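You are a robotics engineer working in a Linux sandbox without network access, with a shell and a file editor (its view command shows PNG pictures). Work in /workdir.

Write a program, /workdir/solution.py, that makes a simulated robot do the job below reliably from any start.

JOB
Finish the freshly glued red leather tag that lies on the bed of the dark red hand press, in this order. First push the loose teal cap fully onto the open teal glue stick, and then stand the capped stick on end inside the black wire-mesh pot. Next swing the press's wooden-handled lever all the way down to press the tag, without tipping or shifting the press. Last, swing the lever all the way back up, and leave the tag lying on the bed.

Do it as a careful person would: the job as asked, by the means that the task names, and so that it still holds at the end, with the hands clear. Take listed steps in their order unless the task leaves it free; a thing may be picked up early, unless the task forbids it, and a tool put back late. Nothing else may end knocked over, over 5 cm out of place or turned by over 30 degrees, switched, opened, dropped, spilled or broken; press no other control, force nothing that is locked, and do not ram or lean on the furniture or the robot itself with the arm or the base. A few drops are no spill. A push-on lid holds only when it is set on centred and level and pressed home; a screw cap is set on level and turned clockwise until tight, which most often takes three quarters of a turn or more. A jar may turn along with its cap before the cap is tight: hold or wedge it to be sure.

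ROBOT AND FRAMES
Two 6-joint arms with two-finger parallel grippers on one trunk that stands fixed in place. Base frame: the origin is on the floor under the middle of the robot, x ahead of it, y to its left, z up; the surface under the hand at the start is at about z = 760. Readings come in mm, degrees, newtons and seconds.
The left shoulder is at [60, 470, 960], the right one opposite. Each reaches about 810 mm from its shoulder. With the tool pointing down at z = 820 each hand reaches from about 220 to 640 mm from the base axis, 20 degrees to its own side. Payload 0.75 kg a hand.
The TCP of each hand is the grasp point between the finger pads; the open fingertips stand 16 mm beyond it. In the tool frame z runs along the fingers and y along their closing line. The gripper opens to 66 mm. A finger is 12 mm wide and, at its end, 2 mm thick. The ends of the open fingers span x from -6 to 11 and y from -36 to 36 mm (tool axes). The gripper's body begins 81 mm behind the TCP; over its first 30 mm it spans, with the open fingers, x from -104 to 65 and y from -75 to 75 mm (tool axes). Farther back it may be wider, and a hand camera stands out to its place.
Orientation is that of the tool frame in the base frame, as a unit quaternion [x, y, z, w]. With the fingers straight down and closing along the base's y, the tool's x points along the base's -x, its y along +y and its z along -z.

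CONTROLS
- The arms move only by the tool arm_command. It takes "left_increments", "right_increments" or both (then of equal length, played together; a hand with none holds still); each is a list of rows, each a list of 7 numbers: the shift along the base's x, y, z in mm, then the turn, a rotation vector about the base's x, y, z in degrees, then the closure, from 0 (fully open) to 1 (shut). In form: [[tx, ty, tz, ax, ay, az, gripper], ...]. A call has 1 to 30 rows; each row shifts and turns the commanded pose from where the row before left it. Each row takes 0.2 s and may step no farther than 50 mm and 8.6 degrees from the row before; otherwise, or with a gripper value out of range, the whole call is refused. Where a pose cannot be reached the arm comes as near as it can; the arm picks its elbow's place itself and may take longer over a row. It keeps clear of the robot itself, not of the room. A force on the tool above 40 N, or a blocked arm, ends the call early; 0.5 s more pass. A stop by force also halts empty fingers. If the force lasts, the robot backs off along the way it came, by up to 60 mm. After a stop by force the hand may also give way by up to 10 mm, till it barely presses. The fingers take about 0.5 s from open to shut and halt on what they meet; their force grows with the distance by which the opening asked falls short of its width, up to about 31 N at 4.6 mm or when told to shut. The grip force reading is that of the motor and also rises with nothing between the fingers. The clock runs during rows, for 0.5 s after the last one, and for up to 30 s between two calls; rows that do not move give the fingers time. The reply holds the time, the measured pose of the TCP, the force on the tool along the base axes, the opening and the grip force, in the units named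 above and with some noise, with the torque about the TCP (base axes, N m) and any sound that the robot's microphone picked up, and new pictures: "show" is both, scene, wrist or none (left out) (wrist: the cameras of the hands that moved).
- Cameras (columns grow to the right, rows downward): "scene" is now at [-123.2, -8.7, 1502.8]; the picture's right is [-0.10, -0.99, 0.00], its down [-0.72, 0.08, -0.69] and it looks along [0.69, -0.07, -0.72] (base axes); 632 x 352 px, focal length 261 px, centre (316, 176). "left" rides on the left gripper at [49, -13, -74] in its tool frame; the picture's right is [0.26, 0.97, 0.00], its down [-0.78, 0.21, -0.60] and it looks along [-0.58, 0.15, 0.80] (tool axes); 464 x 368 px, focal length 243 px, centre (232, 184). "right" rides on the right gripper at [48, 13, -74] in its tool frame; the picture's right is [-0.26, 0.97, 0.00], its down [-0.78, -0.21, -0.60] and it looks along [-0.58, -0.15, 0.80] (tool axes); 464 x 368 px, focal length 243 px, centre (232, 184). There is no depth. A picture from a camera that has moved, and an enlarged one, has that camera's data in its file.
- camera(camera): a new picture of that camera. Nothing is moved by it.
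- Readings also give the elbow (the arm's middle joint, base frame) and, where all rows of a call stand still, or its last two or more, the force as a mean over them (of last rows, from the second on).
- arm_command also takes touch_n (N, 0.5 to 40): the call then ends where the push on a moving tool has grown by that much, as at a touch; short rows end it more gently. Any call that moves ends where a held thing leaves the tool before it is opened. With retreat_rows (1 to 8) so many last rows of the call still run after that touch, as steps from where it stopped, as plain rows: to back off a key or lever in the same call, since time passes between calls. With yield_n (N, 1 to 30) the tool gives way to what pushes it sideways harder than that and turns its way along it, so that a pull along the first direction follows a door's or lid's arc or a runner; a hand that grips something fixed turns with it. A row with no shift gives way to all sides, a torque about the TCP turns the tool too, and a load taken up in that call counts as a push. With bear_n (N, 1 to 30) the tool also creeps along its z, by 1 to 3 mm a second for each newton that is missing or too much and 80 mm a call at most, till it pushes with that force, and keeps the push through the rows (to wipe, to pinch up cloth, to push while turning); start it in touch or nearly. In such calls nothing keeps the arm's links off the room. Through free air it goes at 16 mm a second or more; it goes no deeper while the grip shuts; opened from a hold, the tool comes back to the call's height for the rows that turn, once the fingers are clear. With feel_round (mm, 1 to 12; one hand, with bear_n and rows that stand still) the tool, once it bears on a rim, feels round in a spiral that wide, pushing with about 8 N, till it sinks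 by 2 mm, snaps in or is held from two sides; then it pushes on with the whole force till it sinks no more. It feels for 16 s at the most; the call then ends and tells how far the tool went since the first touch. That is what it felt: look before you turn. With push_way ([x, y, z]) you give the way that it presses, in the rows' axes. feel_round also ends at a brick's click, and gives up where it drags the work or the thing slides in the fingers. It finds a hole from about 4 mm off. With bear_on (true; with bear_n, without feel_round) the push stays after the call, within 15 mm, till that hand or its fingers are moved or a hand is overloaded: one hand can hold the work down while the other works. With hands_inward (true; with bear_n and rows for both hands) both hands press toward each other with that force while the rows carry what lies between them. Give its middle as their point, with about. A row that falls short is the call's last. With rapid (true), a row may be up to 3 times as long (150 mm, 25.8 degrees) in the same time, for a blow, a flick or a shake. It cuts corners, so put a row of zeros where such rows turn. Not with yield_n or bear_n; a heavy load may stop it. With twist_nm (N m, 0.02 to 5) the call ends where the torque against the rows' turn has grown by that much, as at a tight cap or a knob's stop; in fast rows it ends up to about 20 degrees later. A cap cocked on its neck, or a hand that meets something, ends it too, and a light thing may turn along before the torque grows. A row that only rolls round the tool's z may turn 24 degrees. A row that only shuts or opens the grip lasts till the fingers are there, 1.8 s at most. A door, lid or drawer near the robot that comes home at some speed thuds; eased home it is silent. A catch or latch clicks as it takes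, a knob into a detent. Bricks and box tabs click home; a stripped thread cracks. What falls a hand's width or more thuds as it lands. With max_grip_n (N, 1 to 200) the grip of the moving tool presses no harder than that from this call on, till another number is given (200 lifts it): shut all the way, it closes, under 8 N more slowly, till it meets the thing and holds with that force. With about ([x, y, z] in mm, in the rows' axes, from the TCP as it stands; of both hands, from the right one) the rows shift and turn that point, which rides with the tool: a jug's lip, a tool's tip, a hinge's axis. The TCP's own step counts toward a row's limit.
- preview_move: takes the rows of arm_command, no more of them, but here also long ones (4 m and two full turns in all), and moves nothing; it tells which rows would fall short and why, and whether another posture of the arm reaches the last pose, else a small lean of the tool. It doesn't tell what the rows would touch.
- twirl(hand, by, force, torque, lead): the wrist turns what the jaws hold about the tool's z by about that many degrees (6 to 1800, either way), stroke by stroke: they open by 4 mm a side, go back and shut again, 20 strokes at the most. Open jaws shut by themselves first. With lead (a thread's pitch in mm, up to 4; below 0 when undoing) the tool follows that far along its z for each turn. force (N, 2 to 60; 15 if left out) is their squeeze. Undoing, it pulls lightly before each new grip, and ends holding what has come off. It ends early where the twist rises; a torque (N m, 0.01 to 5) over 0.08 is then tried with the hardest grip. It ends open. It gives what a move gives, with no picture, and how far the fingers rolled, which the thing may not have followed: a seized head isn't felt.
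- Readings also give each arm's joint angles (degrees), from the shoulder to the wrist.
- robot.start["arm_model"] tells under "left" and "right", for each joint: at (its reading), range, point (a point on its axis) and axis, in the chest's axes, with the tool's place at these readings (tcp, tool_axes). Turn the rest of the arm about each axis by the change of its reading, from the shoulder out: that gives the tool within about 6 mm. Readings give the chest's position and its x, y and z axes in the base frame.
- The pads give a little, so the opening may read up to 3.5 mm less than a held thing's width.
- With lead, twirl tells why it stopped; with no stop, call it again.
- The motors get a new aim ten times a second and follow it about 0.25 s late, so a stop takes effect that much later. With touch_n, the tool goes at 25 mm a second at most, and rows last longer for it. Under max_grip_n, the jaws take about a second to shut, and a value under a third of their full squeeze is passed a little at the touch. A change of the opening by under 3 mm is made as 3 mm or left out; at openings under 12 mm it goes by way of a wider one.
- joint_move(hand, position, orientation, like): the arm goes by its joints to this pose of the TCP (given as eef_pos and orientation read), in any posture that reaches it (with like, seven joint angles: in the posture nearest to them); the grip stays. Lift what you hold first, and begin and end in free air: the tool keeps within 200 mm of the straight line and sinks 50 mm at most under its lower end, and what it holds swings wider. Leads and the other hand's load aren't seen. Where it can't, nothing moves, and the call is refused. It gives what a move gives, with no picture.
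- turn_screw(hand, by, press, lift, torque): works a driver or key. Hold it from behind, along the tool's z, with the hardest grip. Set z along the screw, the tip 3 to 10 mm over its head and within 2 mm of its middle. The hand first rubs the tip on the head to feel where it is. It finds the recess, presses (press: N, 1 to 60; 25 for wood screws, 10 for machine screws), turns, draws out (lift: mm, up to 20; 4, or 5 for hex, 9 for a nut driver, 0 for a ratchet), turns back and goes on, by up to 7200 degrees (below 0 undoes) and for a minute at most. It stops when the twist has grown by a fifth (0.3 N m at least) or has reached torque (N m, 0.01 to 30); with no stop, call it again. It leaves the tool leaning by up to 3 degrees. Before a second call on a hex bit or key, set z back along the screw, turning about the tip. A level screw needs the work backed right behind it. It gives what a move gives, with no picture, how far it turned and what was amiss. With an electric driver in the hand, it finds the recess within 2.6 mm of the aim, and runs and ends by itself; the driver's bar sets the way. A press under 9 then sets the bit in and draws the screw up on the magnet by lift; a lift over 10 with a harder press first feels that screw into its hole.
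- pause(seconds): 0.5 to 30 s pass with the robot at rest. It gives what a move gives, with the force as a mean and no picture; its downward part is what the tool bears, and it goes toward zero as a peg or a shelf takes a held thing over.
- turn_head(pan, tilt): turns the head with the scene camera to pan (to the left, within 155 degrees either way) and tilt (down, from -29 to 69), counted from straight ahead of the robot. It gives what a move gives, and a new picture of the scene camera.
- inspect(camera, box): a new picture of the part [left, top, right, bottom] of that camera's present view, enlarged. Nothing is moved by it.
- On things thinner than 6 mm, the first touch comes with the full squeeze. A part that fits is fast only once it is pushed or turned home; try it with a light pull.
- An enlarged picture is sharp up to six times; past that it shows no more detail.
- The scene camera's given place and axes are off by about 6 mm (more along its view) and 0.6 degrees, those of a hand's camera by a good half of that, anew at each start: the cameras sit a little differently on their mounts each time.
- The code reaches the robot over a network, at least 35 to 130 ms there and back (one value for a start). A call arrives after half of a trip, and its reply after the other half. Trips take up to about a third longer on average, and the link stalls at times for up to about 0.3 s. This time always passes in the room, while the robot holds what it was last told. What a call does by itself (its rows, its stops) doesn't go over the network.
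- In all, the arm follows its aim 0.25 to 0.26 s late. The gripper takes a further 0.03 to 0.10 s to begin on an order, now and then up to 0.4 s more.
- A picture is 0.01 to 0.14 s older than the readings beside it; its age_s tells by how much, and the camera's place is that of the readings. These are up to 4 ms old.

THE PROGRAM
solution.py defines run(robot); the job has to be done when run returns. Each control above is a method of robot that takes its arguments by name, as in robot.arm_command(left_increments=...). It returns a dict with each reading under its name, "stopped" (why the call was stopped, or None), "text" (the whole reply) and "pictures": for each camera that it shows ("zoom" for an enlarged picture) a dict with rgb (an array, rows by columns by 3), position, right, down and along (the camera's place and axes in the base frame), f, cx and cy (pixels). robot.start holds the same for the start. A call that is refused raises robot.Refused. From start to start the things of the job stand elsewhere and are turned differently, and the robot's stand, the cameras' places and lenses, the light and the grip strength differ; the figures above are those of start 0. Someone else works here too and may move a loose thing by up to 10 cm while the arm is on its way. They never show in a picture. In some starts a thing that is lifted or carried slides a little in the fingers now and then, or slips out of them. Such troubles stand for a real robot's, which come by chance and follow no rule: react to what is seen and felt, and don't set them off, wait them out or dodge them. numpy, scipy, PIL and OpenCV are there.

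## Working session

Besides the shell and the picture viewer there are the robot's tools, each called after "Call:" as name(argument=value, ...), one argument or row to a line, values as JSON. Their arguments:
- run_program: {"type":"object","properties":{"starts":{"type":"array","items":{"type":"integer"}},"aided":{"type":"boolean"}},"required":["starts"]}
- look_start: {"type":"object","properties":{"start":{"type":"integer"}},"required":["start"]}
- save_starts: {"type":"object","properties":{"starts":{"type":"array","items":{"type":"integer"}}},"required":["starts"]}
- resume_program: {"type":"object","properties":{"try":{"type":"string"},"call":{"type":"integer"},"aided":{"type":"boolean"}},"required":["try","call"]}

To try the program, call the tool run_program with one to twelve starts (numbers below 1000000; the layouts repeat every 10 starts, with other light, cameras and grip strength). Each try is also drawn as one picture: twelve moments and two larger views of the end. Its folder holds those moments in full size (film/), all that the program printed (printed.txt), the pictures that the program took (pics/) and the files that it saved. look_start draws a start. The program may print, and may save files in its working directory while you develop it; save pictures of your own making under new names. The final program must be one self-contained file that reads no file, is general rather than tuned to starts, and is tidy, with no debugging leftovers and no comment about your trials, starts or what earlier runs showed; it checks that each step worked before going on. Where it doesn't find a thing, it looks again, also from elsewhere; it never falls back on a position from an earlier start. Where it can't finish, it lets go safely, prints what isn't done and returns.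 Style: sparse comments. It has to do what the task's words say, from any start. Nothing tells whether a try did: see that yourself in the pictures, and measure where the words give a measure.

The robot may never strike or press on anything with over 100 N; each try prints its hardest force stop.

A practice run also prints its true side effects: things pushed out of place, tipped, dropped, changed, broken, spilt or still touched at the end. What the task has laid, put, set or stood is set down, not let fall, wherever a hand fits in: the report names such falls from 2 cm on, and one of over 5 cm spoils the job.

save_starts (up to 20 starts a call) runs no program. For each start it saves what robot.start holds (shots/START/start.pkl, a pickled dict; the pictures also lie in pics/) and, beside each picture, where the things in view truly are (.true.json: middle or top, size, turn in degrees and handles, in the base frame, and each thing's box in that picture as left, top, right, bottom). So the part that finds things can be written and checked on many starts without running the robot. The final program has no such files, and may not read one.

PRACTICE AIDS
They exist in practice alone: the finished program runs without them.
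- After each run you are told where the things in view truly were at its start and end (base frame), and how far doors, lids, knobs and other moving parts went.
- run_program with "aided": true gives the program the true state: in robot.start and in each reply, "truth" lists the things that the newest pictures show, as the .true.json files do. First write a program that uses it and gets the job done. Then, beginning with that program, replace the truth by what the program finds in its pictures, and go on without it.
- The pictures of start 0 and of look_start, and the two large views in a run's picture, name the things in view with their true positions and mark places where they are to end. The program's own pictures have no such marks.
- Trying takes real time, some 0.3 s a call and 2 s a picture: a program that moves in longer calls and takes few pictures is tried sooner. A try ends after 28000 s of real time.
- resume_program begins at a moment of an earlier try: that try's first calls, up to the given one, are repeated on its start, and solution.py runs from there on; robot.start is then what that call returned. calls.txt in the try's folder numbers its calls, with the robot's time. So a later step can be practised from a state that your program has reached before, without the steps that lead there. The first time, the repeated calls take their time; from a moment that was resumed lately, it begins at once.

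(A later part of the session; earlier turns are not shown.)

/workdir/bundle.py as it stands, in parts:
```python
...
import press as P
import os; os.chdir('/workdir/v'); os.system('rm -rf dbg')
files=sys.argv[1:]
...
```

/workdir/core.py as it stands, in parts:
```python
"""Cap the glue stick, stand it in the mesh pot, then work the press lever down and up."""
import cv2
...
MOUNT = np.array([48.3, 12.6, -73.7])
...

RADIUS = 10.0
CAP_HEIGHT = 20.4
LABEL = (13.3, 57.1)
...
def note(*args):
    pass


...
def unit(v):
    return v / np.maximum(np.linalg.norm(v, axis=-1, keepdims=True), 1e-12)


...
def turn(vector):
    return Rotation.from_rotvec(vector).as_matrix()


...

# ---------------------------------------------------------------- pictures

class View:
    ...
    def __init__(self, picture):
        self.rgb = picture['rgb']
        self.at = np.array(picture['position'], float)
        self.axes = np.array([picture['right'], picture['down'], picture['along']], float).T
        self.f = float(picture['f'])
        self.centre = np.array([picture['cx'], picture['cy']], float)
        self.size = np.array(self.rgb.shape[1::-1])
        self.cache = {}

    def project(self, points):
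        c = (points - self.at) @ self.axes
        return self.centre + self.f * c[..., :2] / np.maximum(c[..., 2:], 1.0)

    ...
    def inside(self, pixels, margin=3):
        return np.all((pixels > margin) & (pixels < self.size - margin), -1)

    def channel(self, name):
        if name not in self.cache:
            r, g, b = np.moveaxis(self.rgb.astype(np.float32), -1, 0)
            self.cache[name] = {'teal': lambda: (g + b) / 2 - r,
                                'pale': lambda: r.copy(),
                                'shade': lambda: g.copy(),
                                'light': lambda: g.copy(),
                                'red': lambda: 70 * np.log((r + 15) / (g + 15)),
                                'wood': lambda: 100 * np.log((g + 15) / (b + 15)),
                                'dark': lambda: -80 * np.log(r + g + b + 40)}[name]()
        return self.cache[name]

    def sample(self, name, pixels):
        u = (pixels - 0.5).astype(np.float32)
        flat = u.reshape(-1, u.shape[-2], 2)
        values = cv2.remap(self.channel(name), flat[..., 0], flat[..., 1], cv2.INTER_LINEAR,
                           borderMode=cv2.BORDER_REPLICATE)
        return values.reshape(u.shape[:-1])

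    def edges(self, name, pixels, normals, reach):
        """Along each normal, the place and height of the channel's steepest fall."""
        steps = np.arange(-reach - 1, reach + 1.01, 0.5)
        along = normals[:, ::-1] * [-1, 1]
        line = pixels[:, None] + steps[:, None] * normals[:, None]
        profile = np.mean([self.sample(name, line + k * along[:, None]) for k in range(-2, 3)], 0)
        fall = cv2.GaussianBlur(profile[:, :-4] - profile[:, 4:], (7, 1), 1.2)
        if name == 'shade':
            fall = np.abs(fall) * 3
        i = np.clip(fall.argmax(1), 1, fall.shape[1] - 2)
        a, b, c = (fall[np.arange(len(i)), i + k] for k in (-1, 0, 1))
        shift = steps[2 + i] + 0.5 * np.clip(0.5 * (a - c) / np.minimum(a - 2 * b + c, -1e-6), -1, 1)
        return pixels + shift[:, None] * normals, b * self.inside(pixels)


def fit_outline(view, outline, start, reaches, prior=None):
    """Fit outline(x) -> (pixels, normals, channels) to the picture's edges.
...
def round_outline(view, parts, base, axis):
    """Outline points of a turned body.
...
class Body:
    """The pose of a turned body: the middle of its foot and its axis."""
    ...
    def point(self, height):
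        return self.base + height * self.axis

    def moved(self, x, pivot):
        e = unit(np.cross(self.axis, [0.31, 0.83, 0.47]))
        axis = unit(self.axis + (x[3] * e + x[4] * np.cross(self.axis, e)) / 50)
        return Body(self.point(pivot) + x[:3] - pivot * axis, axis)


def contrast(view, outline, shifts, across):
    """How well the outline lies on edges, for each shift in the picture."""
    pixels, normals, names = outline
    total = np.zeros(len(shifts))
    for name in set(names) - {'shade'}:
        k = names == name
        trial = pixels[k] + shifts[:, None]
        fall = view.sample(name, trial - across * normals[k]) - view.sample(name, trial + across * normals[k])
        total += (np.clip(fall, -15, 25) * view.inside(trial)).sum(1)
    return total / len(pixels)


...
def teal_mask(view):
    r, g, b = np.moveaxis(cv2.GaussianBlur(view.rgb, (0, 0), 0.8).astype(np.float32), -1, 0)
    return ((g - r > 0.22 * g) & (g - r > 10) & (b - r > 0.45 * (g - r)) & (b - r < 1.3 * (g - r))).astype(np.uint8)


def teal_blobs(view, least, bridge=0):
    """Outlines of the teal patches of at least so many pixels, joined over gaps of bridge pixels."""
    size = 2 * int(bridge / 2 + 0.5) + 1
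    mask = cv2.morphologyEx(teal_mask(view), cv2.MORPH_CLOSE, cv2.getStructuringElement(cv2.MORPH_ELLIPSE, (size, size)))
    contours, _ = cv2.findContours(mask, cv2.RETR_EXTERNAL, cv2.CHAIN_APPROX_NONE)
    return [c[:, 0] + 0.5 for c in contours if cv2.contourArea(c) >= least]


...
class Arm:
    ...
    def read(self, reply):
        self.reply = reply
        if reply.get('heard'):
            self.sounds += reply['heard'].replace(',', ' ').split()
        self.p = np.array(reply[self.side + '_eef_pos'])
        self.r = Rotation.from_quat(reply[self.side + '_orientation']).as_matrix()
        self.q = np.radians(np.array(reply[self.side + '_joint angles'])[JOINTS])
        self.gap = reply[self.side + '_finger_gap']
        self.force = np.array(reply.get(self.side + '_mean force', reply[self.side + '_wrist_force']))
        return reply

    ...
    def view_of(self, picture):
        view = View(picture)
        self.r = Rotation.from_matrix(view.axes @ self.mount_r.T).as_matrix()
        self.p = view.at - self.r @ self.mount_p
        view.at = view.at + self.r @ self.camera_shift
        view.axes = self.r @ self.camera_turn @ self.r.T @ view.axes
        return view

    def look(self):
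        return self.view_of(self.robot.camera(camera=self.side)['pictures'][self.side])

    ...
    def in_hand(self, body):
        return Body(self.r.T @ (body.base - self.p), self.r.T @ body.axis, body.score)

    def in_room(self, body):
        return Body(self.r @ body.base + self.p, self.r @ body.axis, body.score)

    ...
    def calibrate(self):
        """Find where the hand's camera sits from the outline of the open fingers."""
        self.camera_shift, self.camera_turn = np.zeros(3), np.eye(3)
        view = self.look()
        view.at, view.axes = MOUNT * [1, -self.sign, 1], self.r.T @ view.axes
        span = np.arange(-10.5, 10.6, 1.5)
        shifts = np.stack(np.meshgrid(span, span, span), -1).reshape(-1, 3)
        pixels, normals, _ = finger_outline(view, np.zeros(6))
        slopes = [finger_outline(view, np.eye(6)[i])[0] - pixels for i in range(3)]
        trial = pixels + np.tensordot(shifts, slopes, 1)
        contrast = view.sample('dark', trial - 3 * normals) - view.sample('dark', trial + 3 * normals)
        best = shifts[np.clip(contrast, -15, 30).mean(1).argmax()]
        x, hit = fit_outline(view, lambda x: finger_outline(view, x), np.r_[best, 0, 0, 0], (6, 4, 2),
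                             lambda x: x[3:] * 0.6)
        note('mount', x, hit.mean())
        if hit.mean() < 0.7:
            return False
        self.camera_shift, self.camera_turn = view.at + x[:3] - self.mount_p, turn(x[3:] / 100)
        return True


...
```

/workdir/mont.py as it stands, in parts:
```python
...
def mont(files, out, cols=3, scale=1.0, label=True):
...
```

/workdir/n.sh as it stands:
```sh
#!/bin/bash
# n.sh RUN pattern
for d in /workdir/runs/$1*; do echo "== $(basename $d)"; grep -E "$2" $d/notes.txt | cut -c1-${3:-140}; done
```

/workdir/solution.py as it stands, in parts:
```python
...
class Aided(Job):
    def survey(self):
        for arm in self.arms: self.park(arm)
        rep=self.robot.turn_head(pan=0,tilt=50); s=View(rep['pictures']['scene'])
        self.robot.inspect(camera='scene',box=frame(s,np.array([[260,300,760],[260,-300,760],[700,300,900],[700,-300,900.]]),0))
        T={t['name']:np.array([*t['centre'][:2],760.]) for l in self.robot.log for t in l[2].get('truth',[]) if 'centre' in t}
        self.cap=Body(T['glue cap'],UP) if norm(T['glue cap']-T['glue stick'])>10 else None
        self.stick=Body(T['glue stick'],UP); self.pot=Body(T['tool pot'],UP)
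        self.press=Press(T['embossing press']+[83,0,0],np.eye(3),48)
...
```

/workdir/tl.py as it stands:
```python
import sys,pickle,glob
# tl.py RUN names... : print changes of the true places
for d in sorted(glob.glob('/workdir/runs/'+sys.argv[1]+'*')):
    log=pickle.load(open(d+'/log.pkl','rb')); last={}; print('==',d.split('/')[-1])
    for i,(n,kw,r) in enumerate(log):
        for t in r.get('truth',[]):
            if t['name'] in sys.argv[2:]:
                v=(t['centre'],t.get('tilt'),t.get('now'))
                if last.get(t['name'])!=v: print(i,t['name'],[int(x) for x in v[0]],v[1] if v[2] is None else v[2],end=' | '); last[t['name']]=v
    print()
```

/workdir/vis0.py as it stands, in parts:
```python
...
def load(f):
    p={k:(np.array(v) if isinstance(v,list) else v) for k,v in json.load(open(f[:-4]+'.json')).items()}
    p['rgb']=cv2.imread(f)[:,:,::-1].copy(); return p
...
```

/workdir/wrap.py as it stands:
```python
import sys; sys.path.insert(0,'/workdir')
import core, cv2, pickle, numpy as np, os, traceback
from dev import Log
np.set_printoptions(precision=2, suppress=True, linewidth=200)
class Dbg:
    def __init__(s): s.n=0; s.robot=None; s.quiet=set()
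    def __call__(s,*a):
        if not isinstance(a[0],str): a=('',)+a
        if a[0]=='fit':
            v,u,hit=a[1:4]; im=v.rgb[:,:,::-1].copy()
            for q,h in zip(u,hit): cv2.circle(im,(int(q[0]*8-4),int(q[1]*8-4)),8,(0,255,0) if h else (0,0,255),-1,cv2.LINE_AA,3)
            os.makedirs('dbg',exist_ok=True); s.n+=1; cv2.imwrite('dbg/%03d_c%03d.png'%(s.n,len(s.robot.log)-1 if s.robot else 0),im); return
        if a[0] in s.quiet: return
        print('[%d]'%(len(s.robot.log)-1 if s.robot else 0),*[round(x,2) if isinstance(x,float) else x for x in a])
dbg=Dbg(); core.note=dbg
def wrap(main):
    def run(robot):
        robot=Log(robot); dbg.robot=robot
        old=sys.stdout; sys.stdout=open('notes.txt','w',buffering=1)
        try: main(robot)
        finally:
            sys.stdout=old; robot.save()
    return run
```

View /workdir/v/a.png

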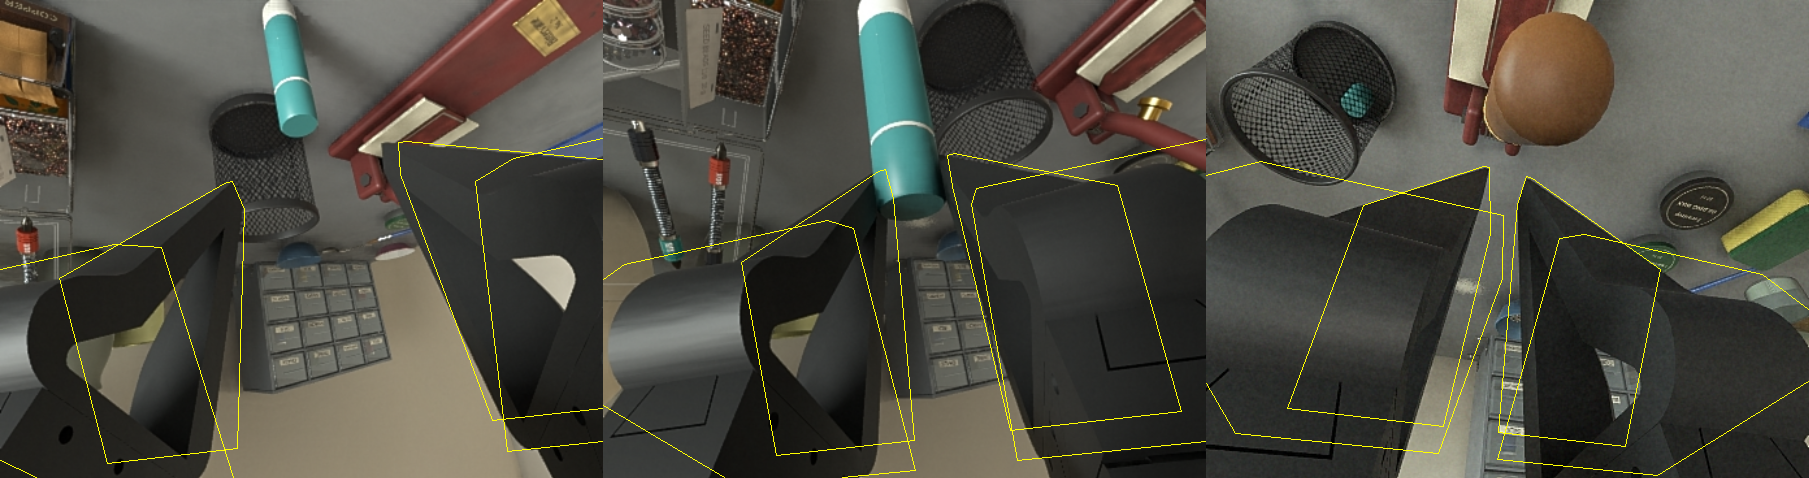

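```bash
cd /workdir && python3 - <<'EOF'
s=open('core.py').read()
s=s.replace("""        self.cache = {}

""","""        self.cache = {}
        self.hidden = np.zeros(self.rgb.shape[:2], np.uint8)

""",1)
s=s.replace("""    def channel(self, name):""","""    def hide(self, points):
        \"\"\"Leave out what lies behind the hull of these points.\"\"\"
        pixels = np.clip(self.project(points), -8000, 8000).astype(np.int32)
        cv2.fillConvexPoly(self.hidden, cv2.convexHull(pixels), 1)

    def visible(self, pixels):
        u = np.clip(pixels, 0, self.size - 1).astype(int)
        return self.inside(pixels) & (self.hidden[u[..., 1], u[..., 0]] == 0)

    def channel(self, name):""")
s=s.replace("b * self.inside(pixels)","b * self.visible(pixels)")
old=s[s.index("def contrast"):s.index("CAP = [")]
new='''def search(view, outline, middle, span):
    """The shift of up to span mm that lays outline(shift) best on the picture's edges."""
    step = max(span / 12, 0.8)
    ticks = np.arange(-span, span + 0.01, step)
    ways = np.array([*view.axes.T[:2], unit(middle - view.at)])
    shifts = np.stack(np.meshgrid(ticks, ticks, span * np.linspace(-1, 1, 7)), -1).reshape(-1, 3)
    pixels, normals, names = outline(np.zeros(3))
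    trials = pixels + np.tensordot(shifts, [outline(way)[0] - pixels for way in ways], 1)
    across = max(1.2 * step * view.scale(middle), 1.5) * normals
    merit = -np.abs(shifts).sum(1) * len(pixels) / (10 * span)
    for name in set(names) - {'shade'}:
        k = names == name
        fall = view.sample(name, trials[:, k] - across[k]) - view.sample(name, trials[:, k] + across[k])
        merit += (np.clip(fall, -15, 25) * view.visible(trials[:, k])).sum(1)
    return shifts[merit.argmax()] @ ways


def fit_body(view, parts, guess, span, hold_axis=0.02, hold_place=0.0):
    """Fit a turned body that lies within span mm of the guess."""
    pivot = parts[0][6]
    scale = view.scale(guess.point(pivot))

    def outline(x):
        body = guess.moved(np.r_[x, 0, 0], pivot)
        return round_outline(view, parts, body.base, body.axis)

    x = np.r_[search(view, outline, guess.point(pivot), span), 0, 0]
    for reaches, hold in (((max(2 * scale, 4), max(scale, 3)), max(hold_axis, 0.5)), ((3, 2), hold_axis)):
        x, hit = fit_outline(view, outline, x, reaches, lambda x: np.r_[x[:3] * hold_place, x[3:] * hold])
    body = guess.moved(x, pivot)
    visible = view.visible(outline(x)[0])
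    body.score = share(hit, visible)
    cuts = np.cumsum([part[4] for part in parts])[:-1]
    body.shares = [share(*part) for part in zip(np.split(hit, cuts), np.split(visible, cuts))]
    note('fit', view, outline(x)[0][visible], hit[visible])
    return body


def share(hit, visible):
    return float(hit.sum() / max(visible.sum(), 0.3 * len(hit)))


'''
s=s.replace(old,new)
s=s.replace("""    def moved(self, x, pivot):
        e =""","""    def hull(self, radius, height):
        e = unit(np.cross(self.axis, [0.31, 0.83, 0.47]))
        ring = radius * turn(np.outer(np.arange(16) * np.pi / 8, self.axis)) @ e
        return np.vstack([self.base + ring, self.point(height) + ring])

    def moved(self, x, pivot):
        e =""")
s=s.replace("mask = cv2.morphologyEx(teal_mask(view),","mask = cv2.morphologyEx(teal_mask(view) * (1 - view.hidden),")
s=s.replace("""        view.axes = self.r @ self.camera_turn @ self.r.T @ view.axes
""","""        view.axes = self.r @ self.camera_turn @ self.r.T @ view.axes
        for hull in FINGER_HULLS:
            for k in (1, -1):
                view.hide(self.p + ((hull + [0, self.gap / 2 + 0.5, 0]) * [1, k, 1]) @ self.r.T)
""")
s=s.replace("""        view.at, view.axes = MOUNT""","""        view.hidden[:] = 0
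        view.at, view.axes = MOUNT""")
s=s.replace("""
RADIUS = 10.0""","""FINGER_HULLS = [np.array([[9.5, 0, 17], [9.5, 2, 17], [-1.4, 0, 17], [19, 0, -30], [19, 21, -30], [-22, 0, -45], [-22, 30, -45]]),
                np.array([[20, 3, -30], [20, 22, -30], [26, 4, -38], [26, 30, -38], [26, 36, -50], [-22, 4, -50], [-22, 36, -50]])]

RADIUS = 10.0""")
open('core.py','w').write(s)
EOF
cat > rep.py <<'EOF'
import sys; sys.path.insert(0,'/workdir')
from wrap import *; from job import *; from mont import mont
import re
def replay(run,side):
    """yields (index, name, arm, view, truth)"""
    log=pickle.load(open(f'/workdir/runs/{run}/log.pkl','rb'))
    class RB: start=log[0][2]
    A=Arm(RB,side)
    m=[l for l in open(f'/workdir/runs/{run}/notes.txt') if ' mount ' in l][side=='right']
    sh=np.array(re.search(r'mount \[(.*)\]',m).group(1).split(),float)
    A.camera_shift=MOUNT*[1,-A.sign,1]+sh[:3]-A.mount_p; A.camera_turn=turn(sh[3:]/100); T={}
    for i,(n,kw,r) in enumerate(log):
        if side+'_eef_pos' in r: A.read(r)
        T.update({t['name']:np.array(t['centre']) for t in r.get('truth',[]) if 'centre' in t})
        if kw.get('camera')==side: yield i,n,A,A.view_of(list(r['pictures'].values())[0]),T
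def clean(): os.chdir('/workdir/v'); os.system('rm -rf dbg')
EOF
cat > /tmp/t.py <<'EOF'
import sys; sys.path.insert(0,'/workdir')
from rep import *
clean()
POT = [('side', 39, 12, 86, 20, 'dark', 50), ('far', 40, 97, 1.0, 40, 'dark', 97), ('near', 39.5, 1, 0.9, 16, 'dark', 50),('near',36.5,97.5,0.9,20,'light',97)]
held=None
for i,n,A,v,T in replay('020_start10','right'):
    if i==83: held=A.in_hand(Body([479.81,-67.75,775.24],[np.radians(3.12),np.radians(1.68),1])); pot=Body([571,-29,750],A.r@held.axis)
    if held and n=='camera' and i<130:
        v.hide(A.in_room(held).hull(11.5,81))
        pot=fit_body(v,POT,pot,25 if i==85 else 12,3.0,0.03)
        print(i,pot.base,np.array(pot.shares),round(pot.score,2),'rel',A.in_room(held).point(37)-pot.point(49),T['glue stick']-T['tool pot'])
import glob; mont(sorted(glob.glob('dbg/*')),'a.png',4,0.8)
EOF
python3 /tmp/t.py
```

```text
85 [567.72 -38.15 744.11] [0.9  0.94 0.62 0.78] 0.86 rel [ -43.81 -106.84  102.73] [ -51. -114.  100.]
91 [576.5  -33.32 754.04] [0. 1. 0. 0.] 0.66 rel [10.74 11.24 82.94] [ 7.  8. 85.]
97 [573.98 -35.52 749.97] [0.   0.97 0.   0.33] 0.94 rel [ 7.22  9.9  42.48] [ 4.  8. 45.]
103 [576.15 -32.83 748.87] [0.67 0.86 0.   0.53] 0.7 rel [ 4.98  7.81 20.06] [ 4.  7. 22.]
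120 [575.1  -32.79 747.02] [0.75 0.67 0.   0.56] 0.76 rel [ 5.16  8.79 -8.02] [10.  8. -8.]
125 [579.76 -35.98 735.13] [0.5  0.25 0.   0.4 ] 0.36 rel [-11.69   2.56  31.71] [10.  8. -8.]
128 [572.15 -45.18 724.16] [0.   0.74 0.   0.  ] 0.49 rel [-18.53   0.03 123.13] [10.  8. -8.]
```

View /workdir/v/a.png

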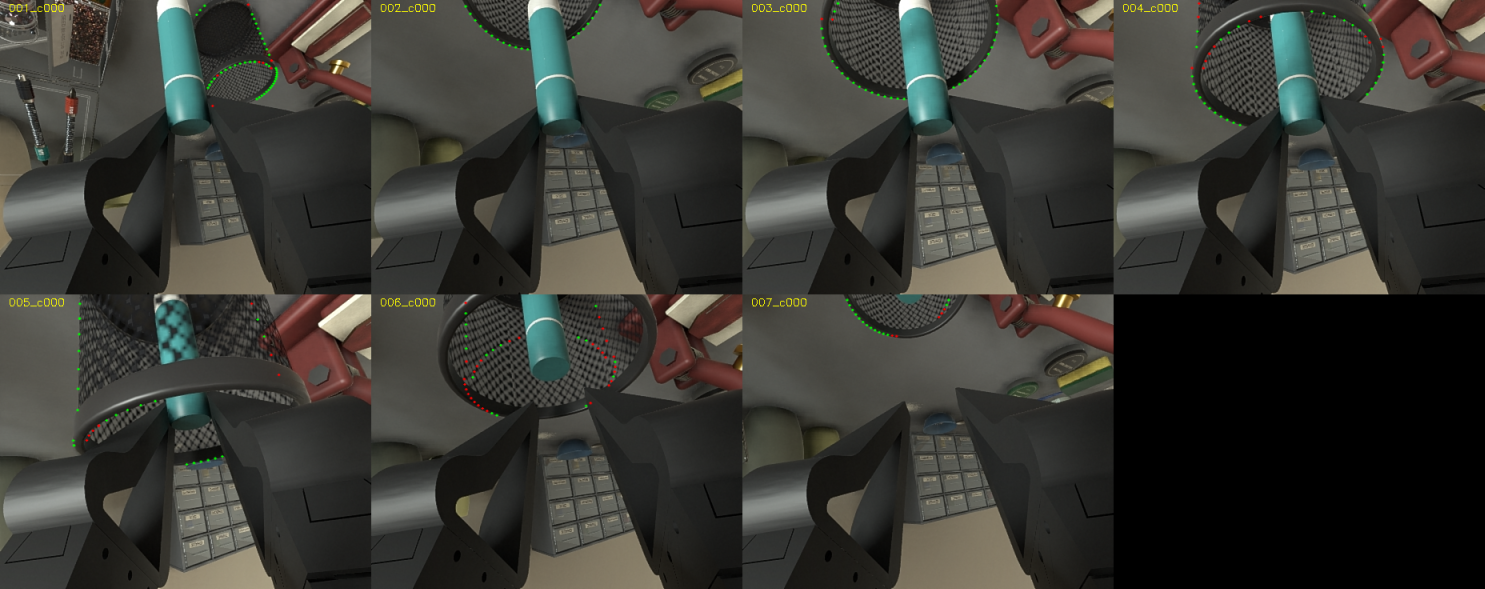

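```bash
cd /workdir
python3 mont.py v/a.png 3 1 runs/020_start10/pics/006_zoom.png runs/020_start13/pics/006_zoom.png runs/020_start17/pics/006_zoom.png $(ls runs/020_start10/pics/*_zoom.png | tail -1) runs/020_start13/pics/005_scene.png runs/020_start17/pics/005_scene.png
```

```text
[ WARN:0@0.007] global loadsave.cpp:275 findDecoder imread_('runs/020_start10/pics/006_zoom.png'): can't open/read file: check file path/integrity
[ WARN:0@0.016] global loadsave.cpp:275 findDecoder imread_('runs/020_start17/pics/006_zoom.png'): can't open/read file: check file path/integrity
[ WARN:0@0.029] global loadsave.cpp:275 findDecoder imread_('runs/020_start17/pics/005_scene.png'): can't open/read file: check file path/integrity
Traceback (most recent call last):
  File "/workdir/mont.py", line 16, in <module>
    mont(sys.argv[4:],sys.argv[1],int(sys.argv[2]),float(sys.argv[3]))
    ~~~~^^^^^^^^^^^^^^^^^^^^^^^^^^^^^^^^^^^^^^^^^^^^^^^^^^^^^^^^^^^^^^
  File "/workdir/mont.py", line 4, in mont
    h=max(i.shape[0] for i in ims); w=max(i.shape[1] for i in ims)
  File "/workdir/mont.py", line 4, in <genexpr>
    h=max(i.shape[0] for i in ims); w=max(i.shape[1] for i in ims)
          ^^^^^^^
AttributeError: 'NoneType' object has no attribute 'shape'
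```

View /workdir/v/a.png

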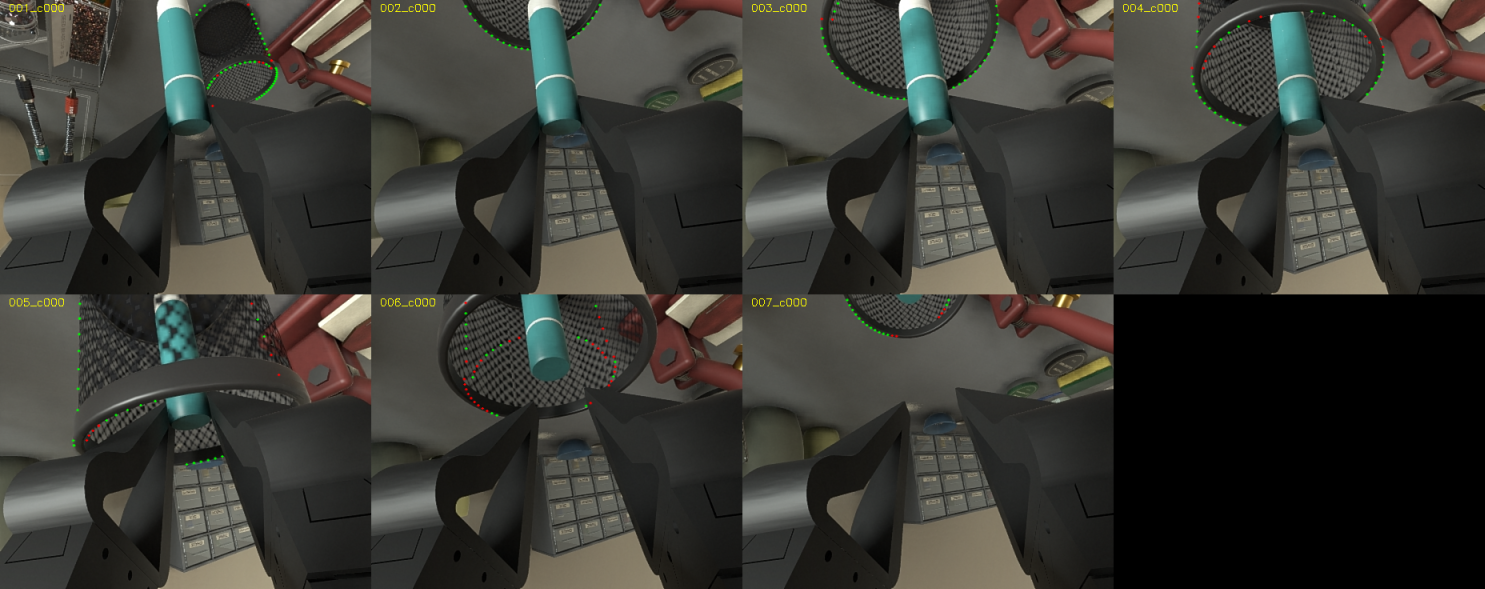

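```bash
cd /workdir && cat > /tmp/t.py <<'EOF'
import sys; sys.path.insert(0,'/workdir')
from rep import *
import glob
ims=[]
for d in sorted(glob.glob('/workdir/runs/020*')):
    log=pickle.load(open(d+'/log.pkl','rb'))
    z=[r['pictures']['zoom'] for n,kw,r in log if n=='inspect' and kw['camera']=='scene']
    ims+=[p['rgb'][:,:,::-1] for p in z]; print([round(p['f']) for p in z])
mont(ims,'/workdir/v/a.png',3)
EOF
rm v/a.png; python3 /tmp/t.py
```

```text
[746, 747, 747, 747]
[747]
[744]
```

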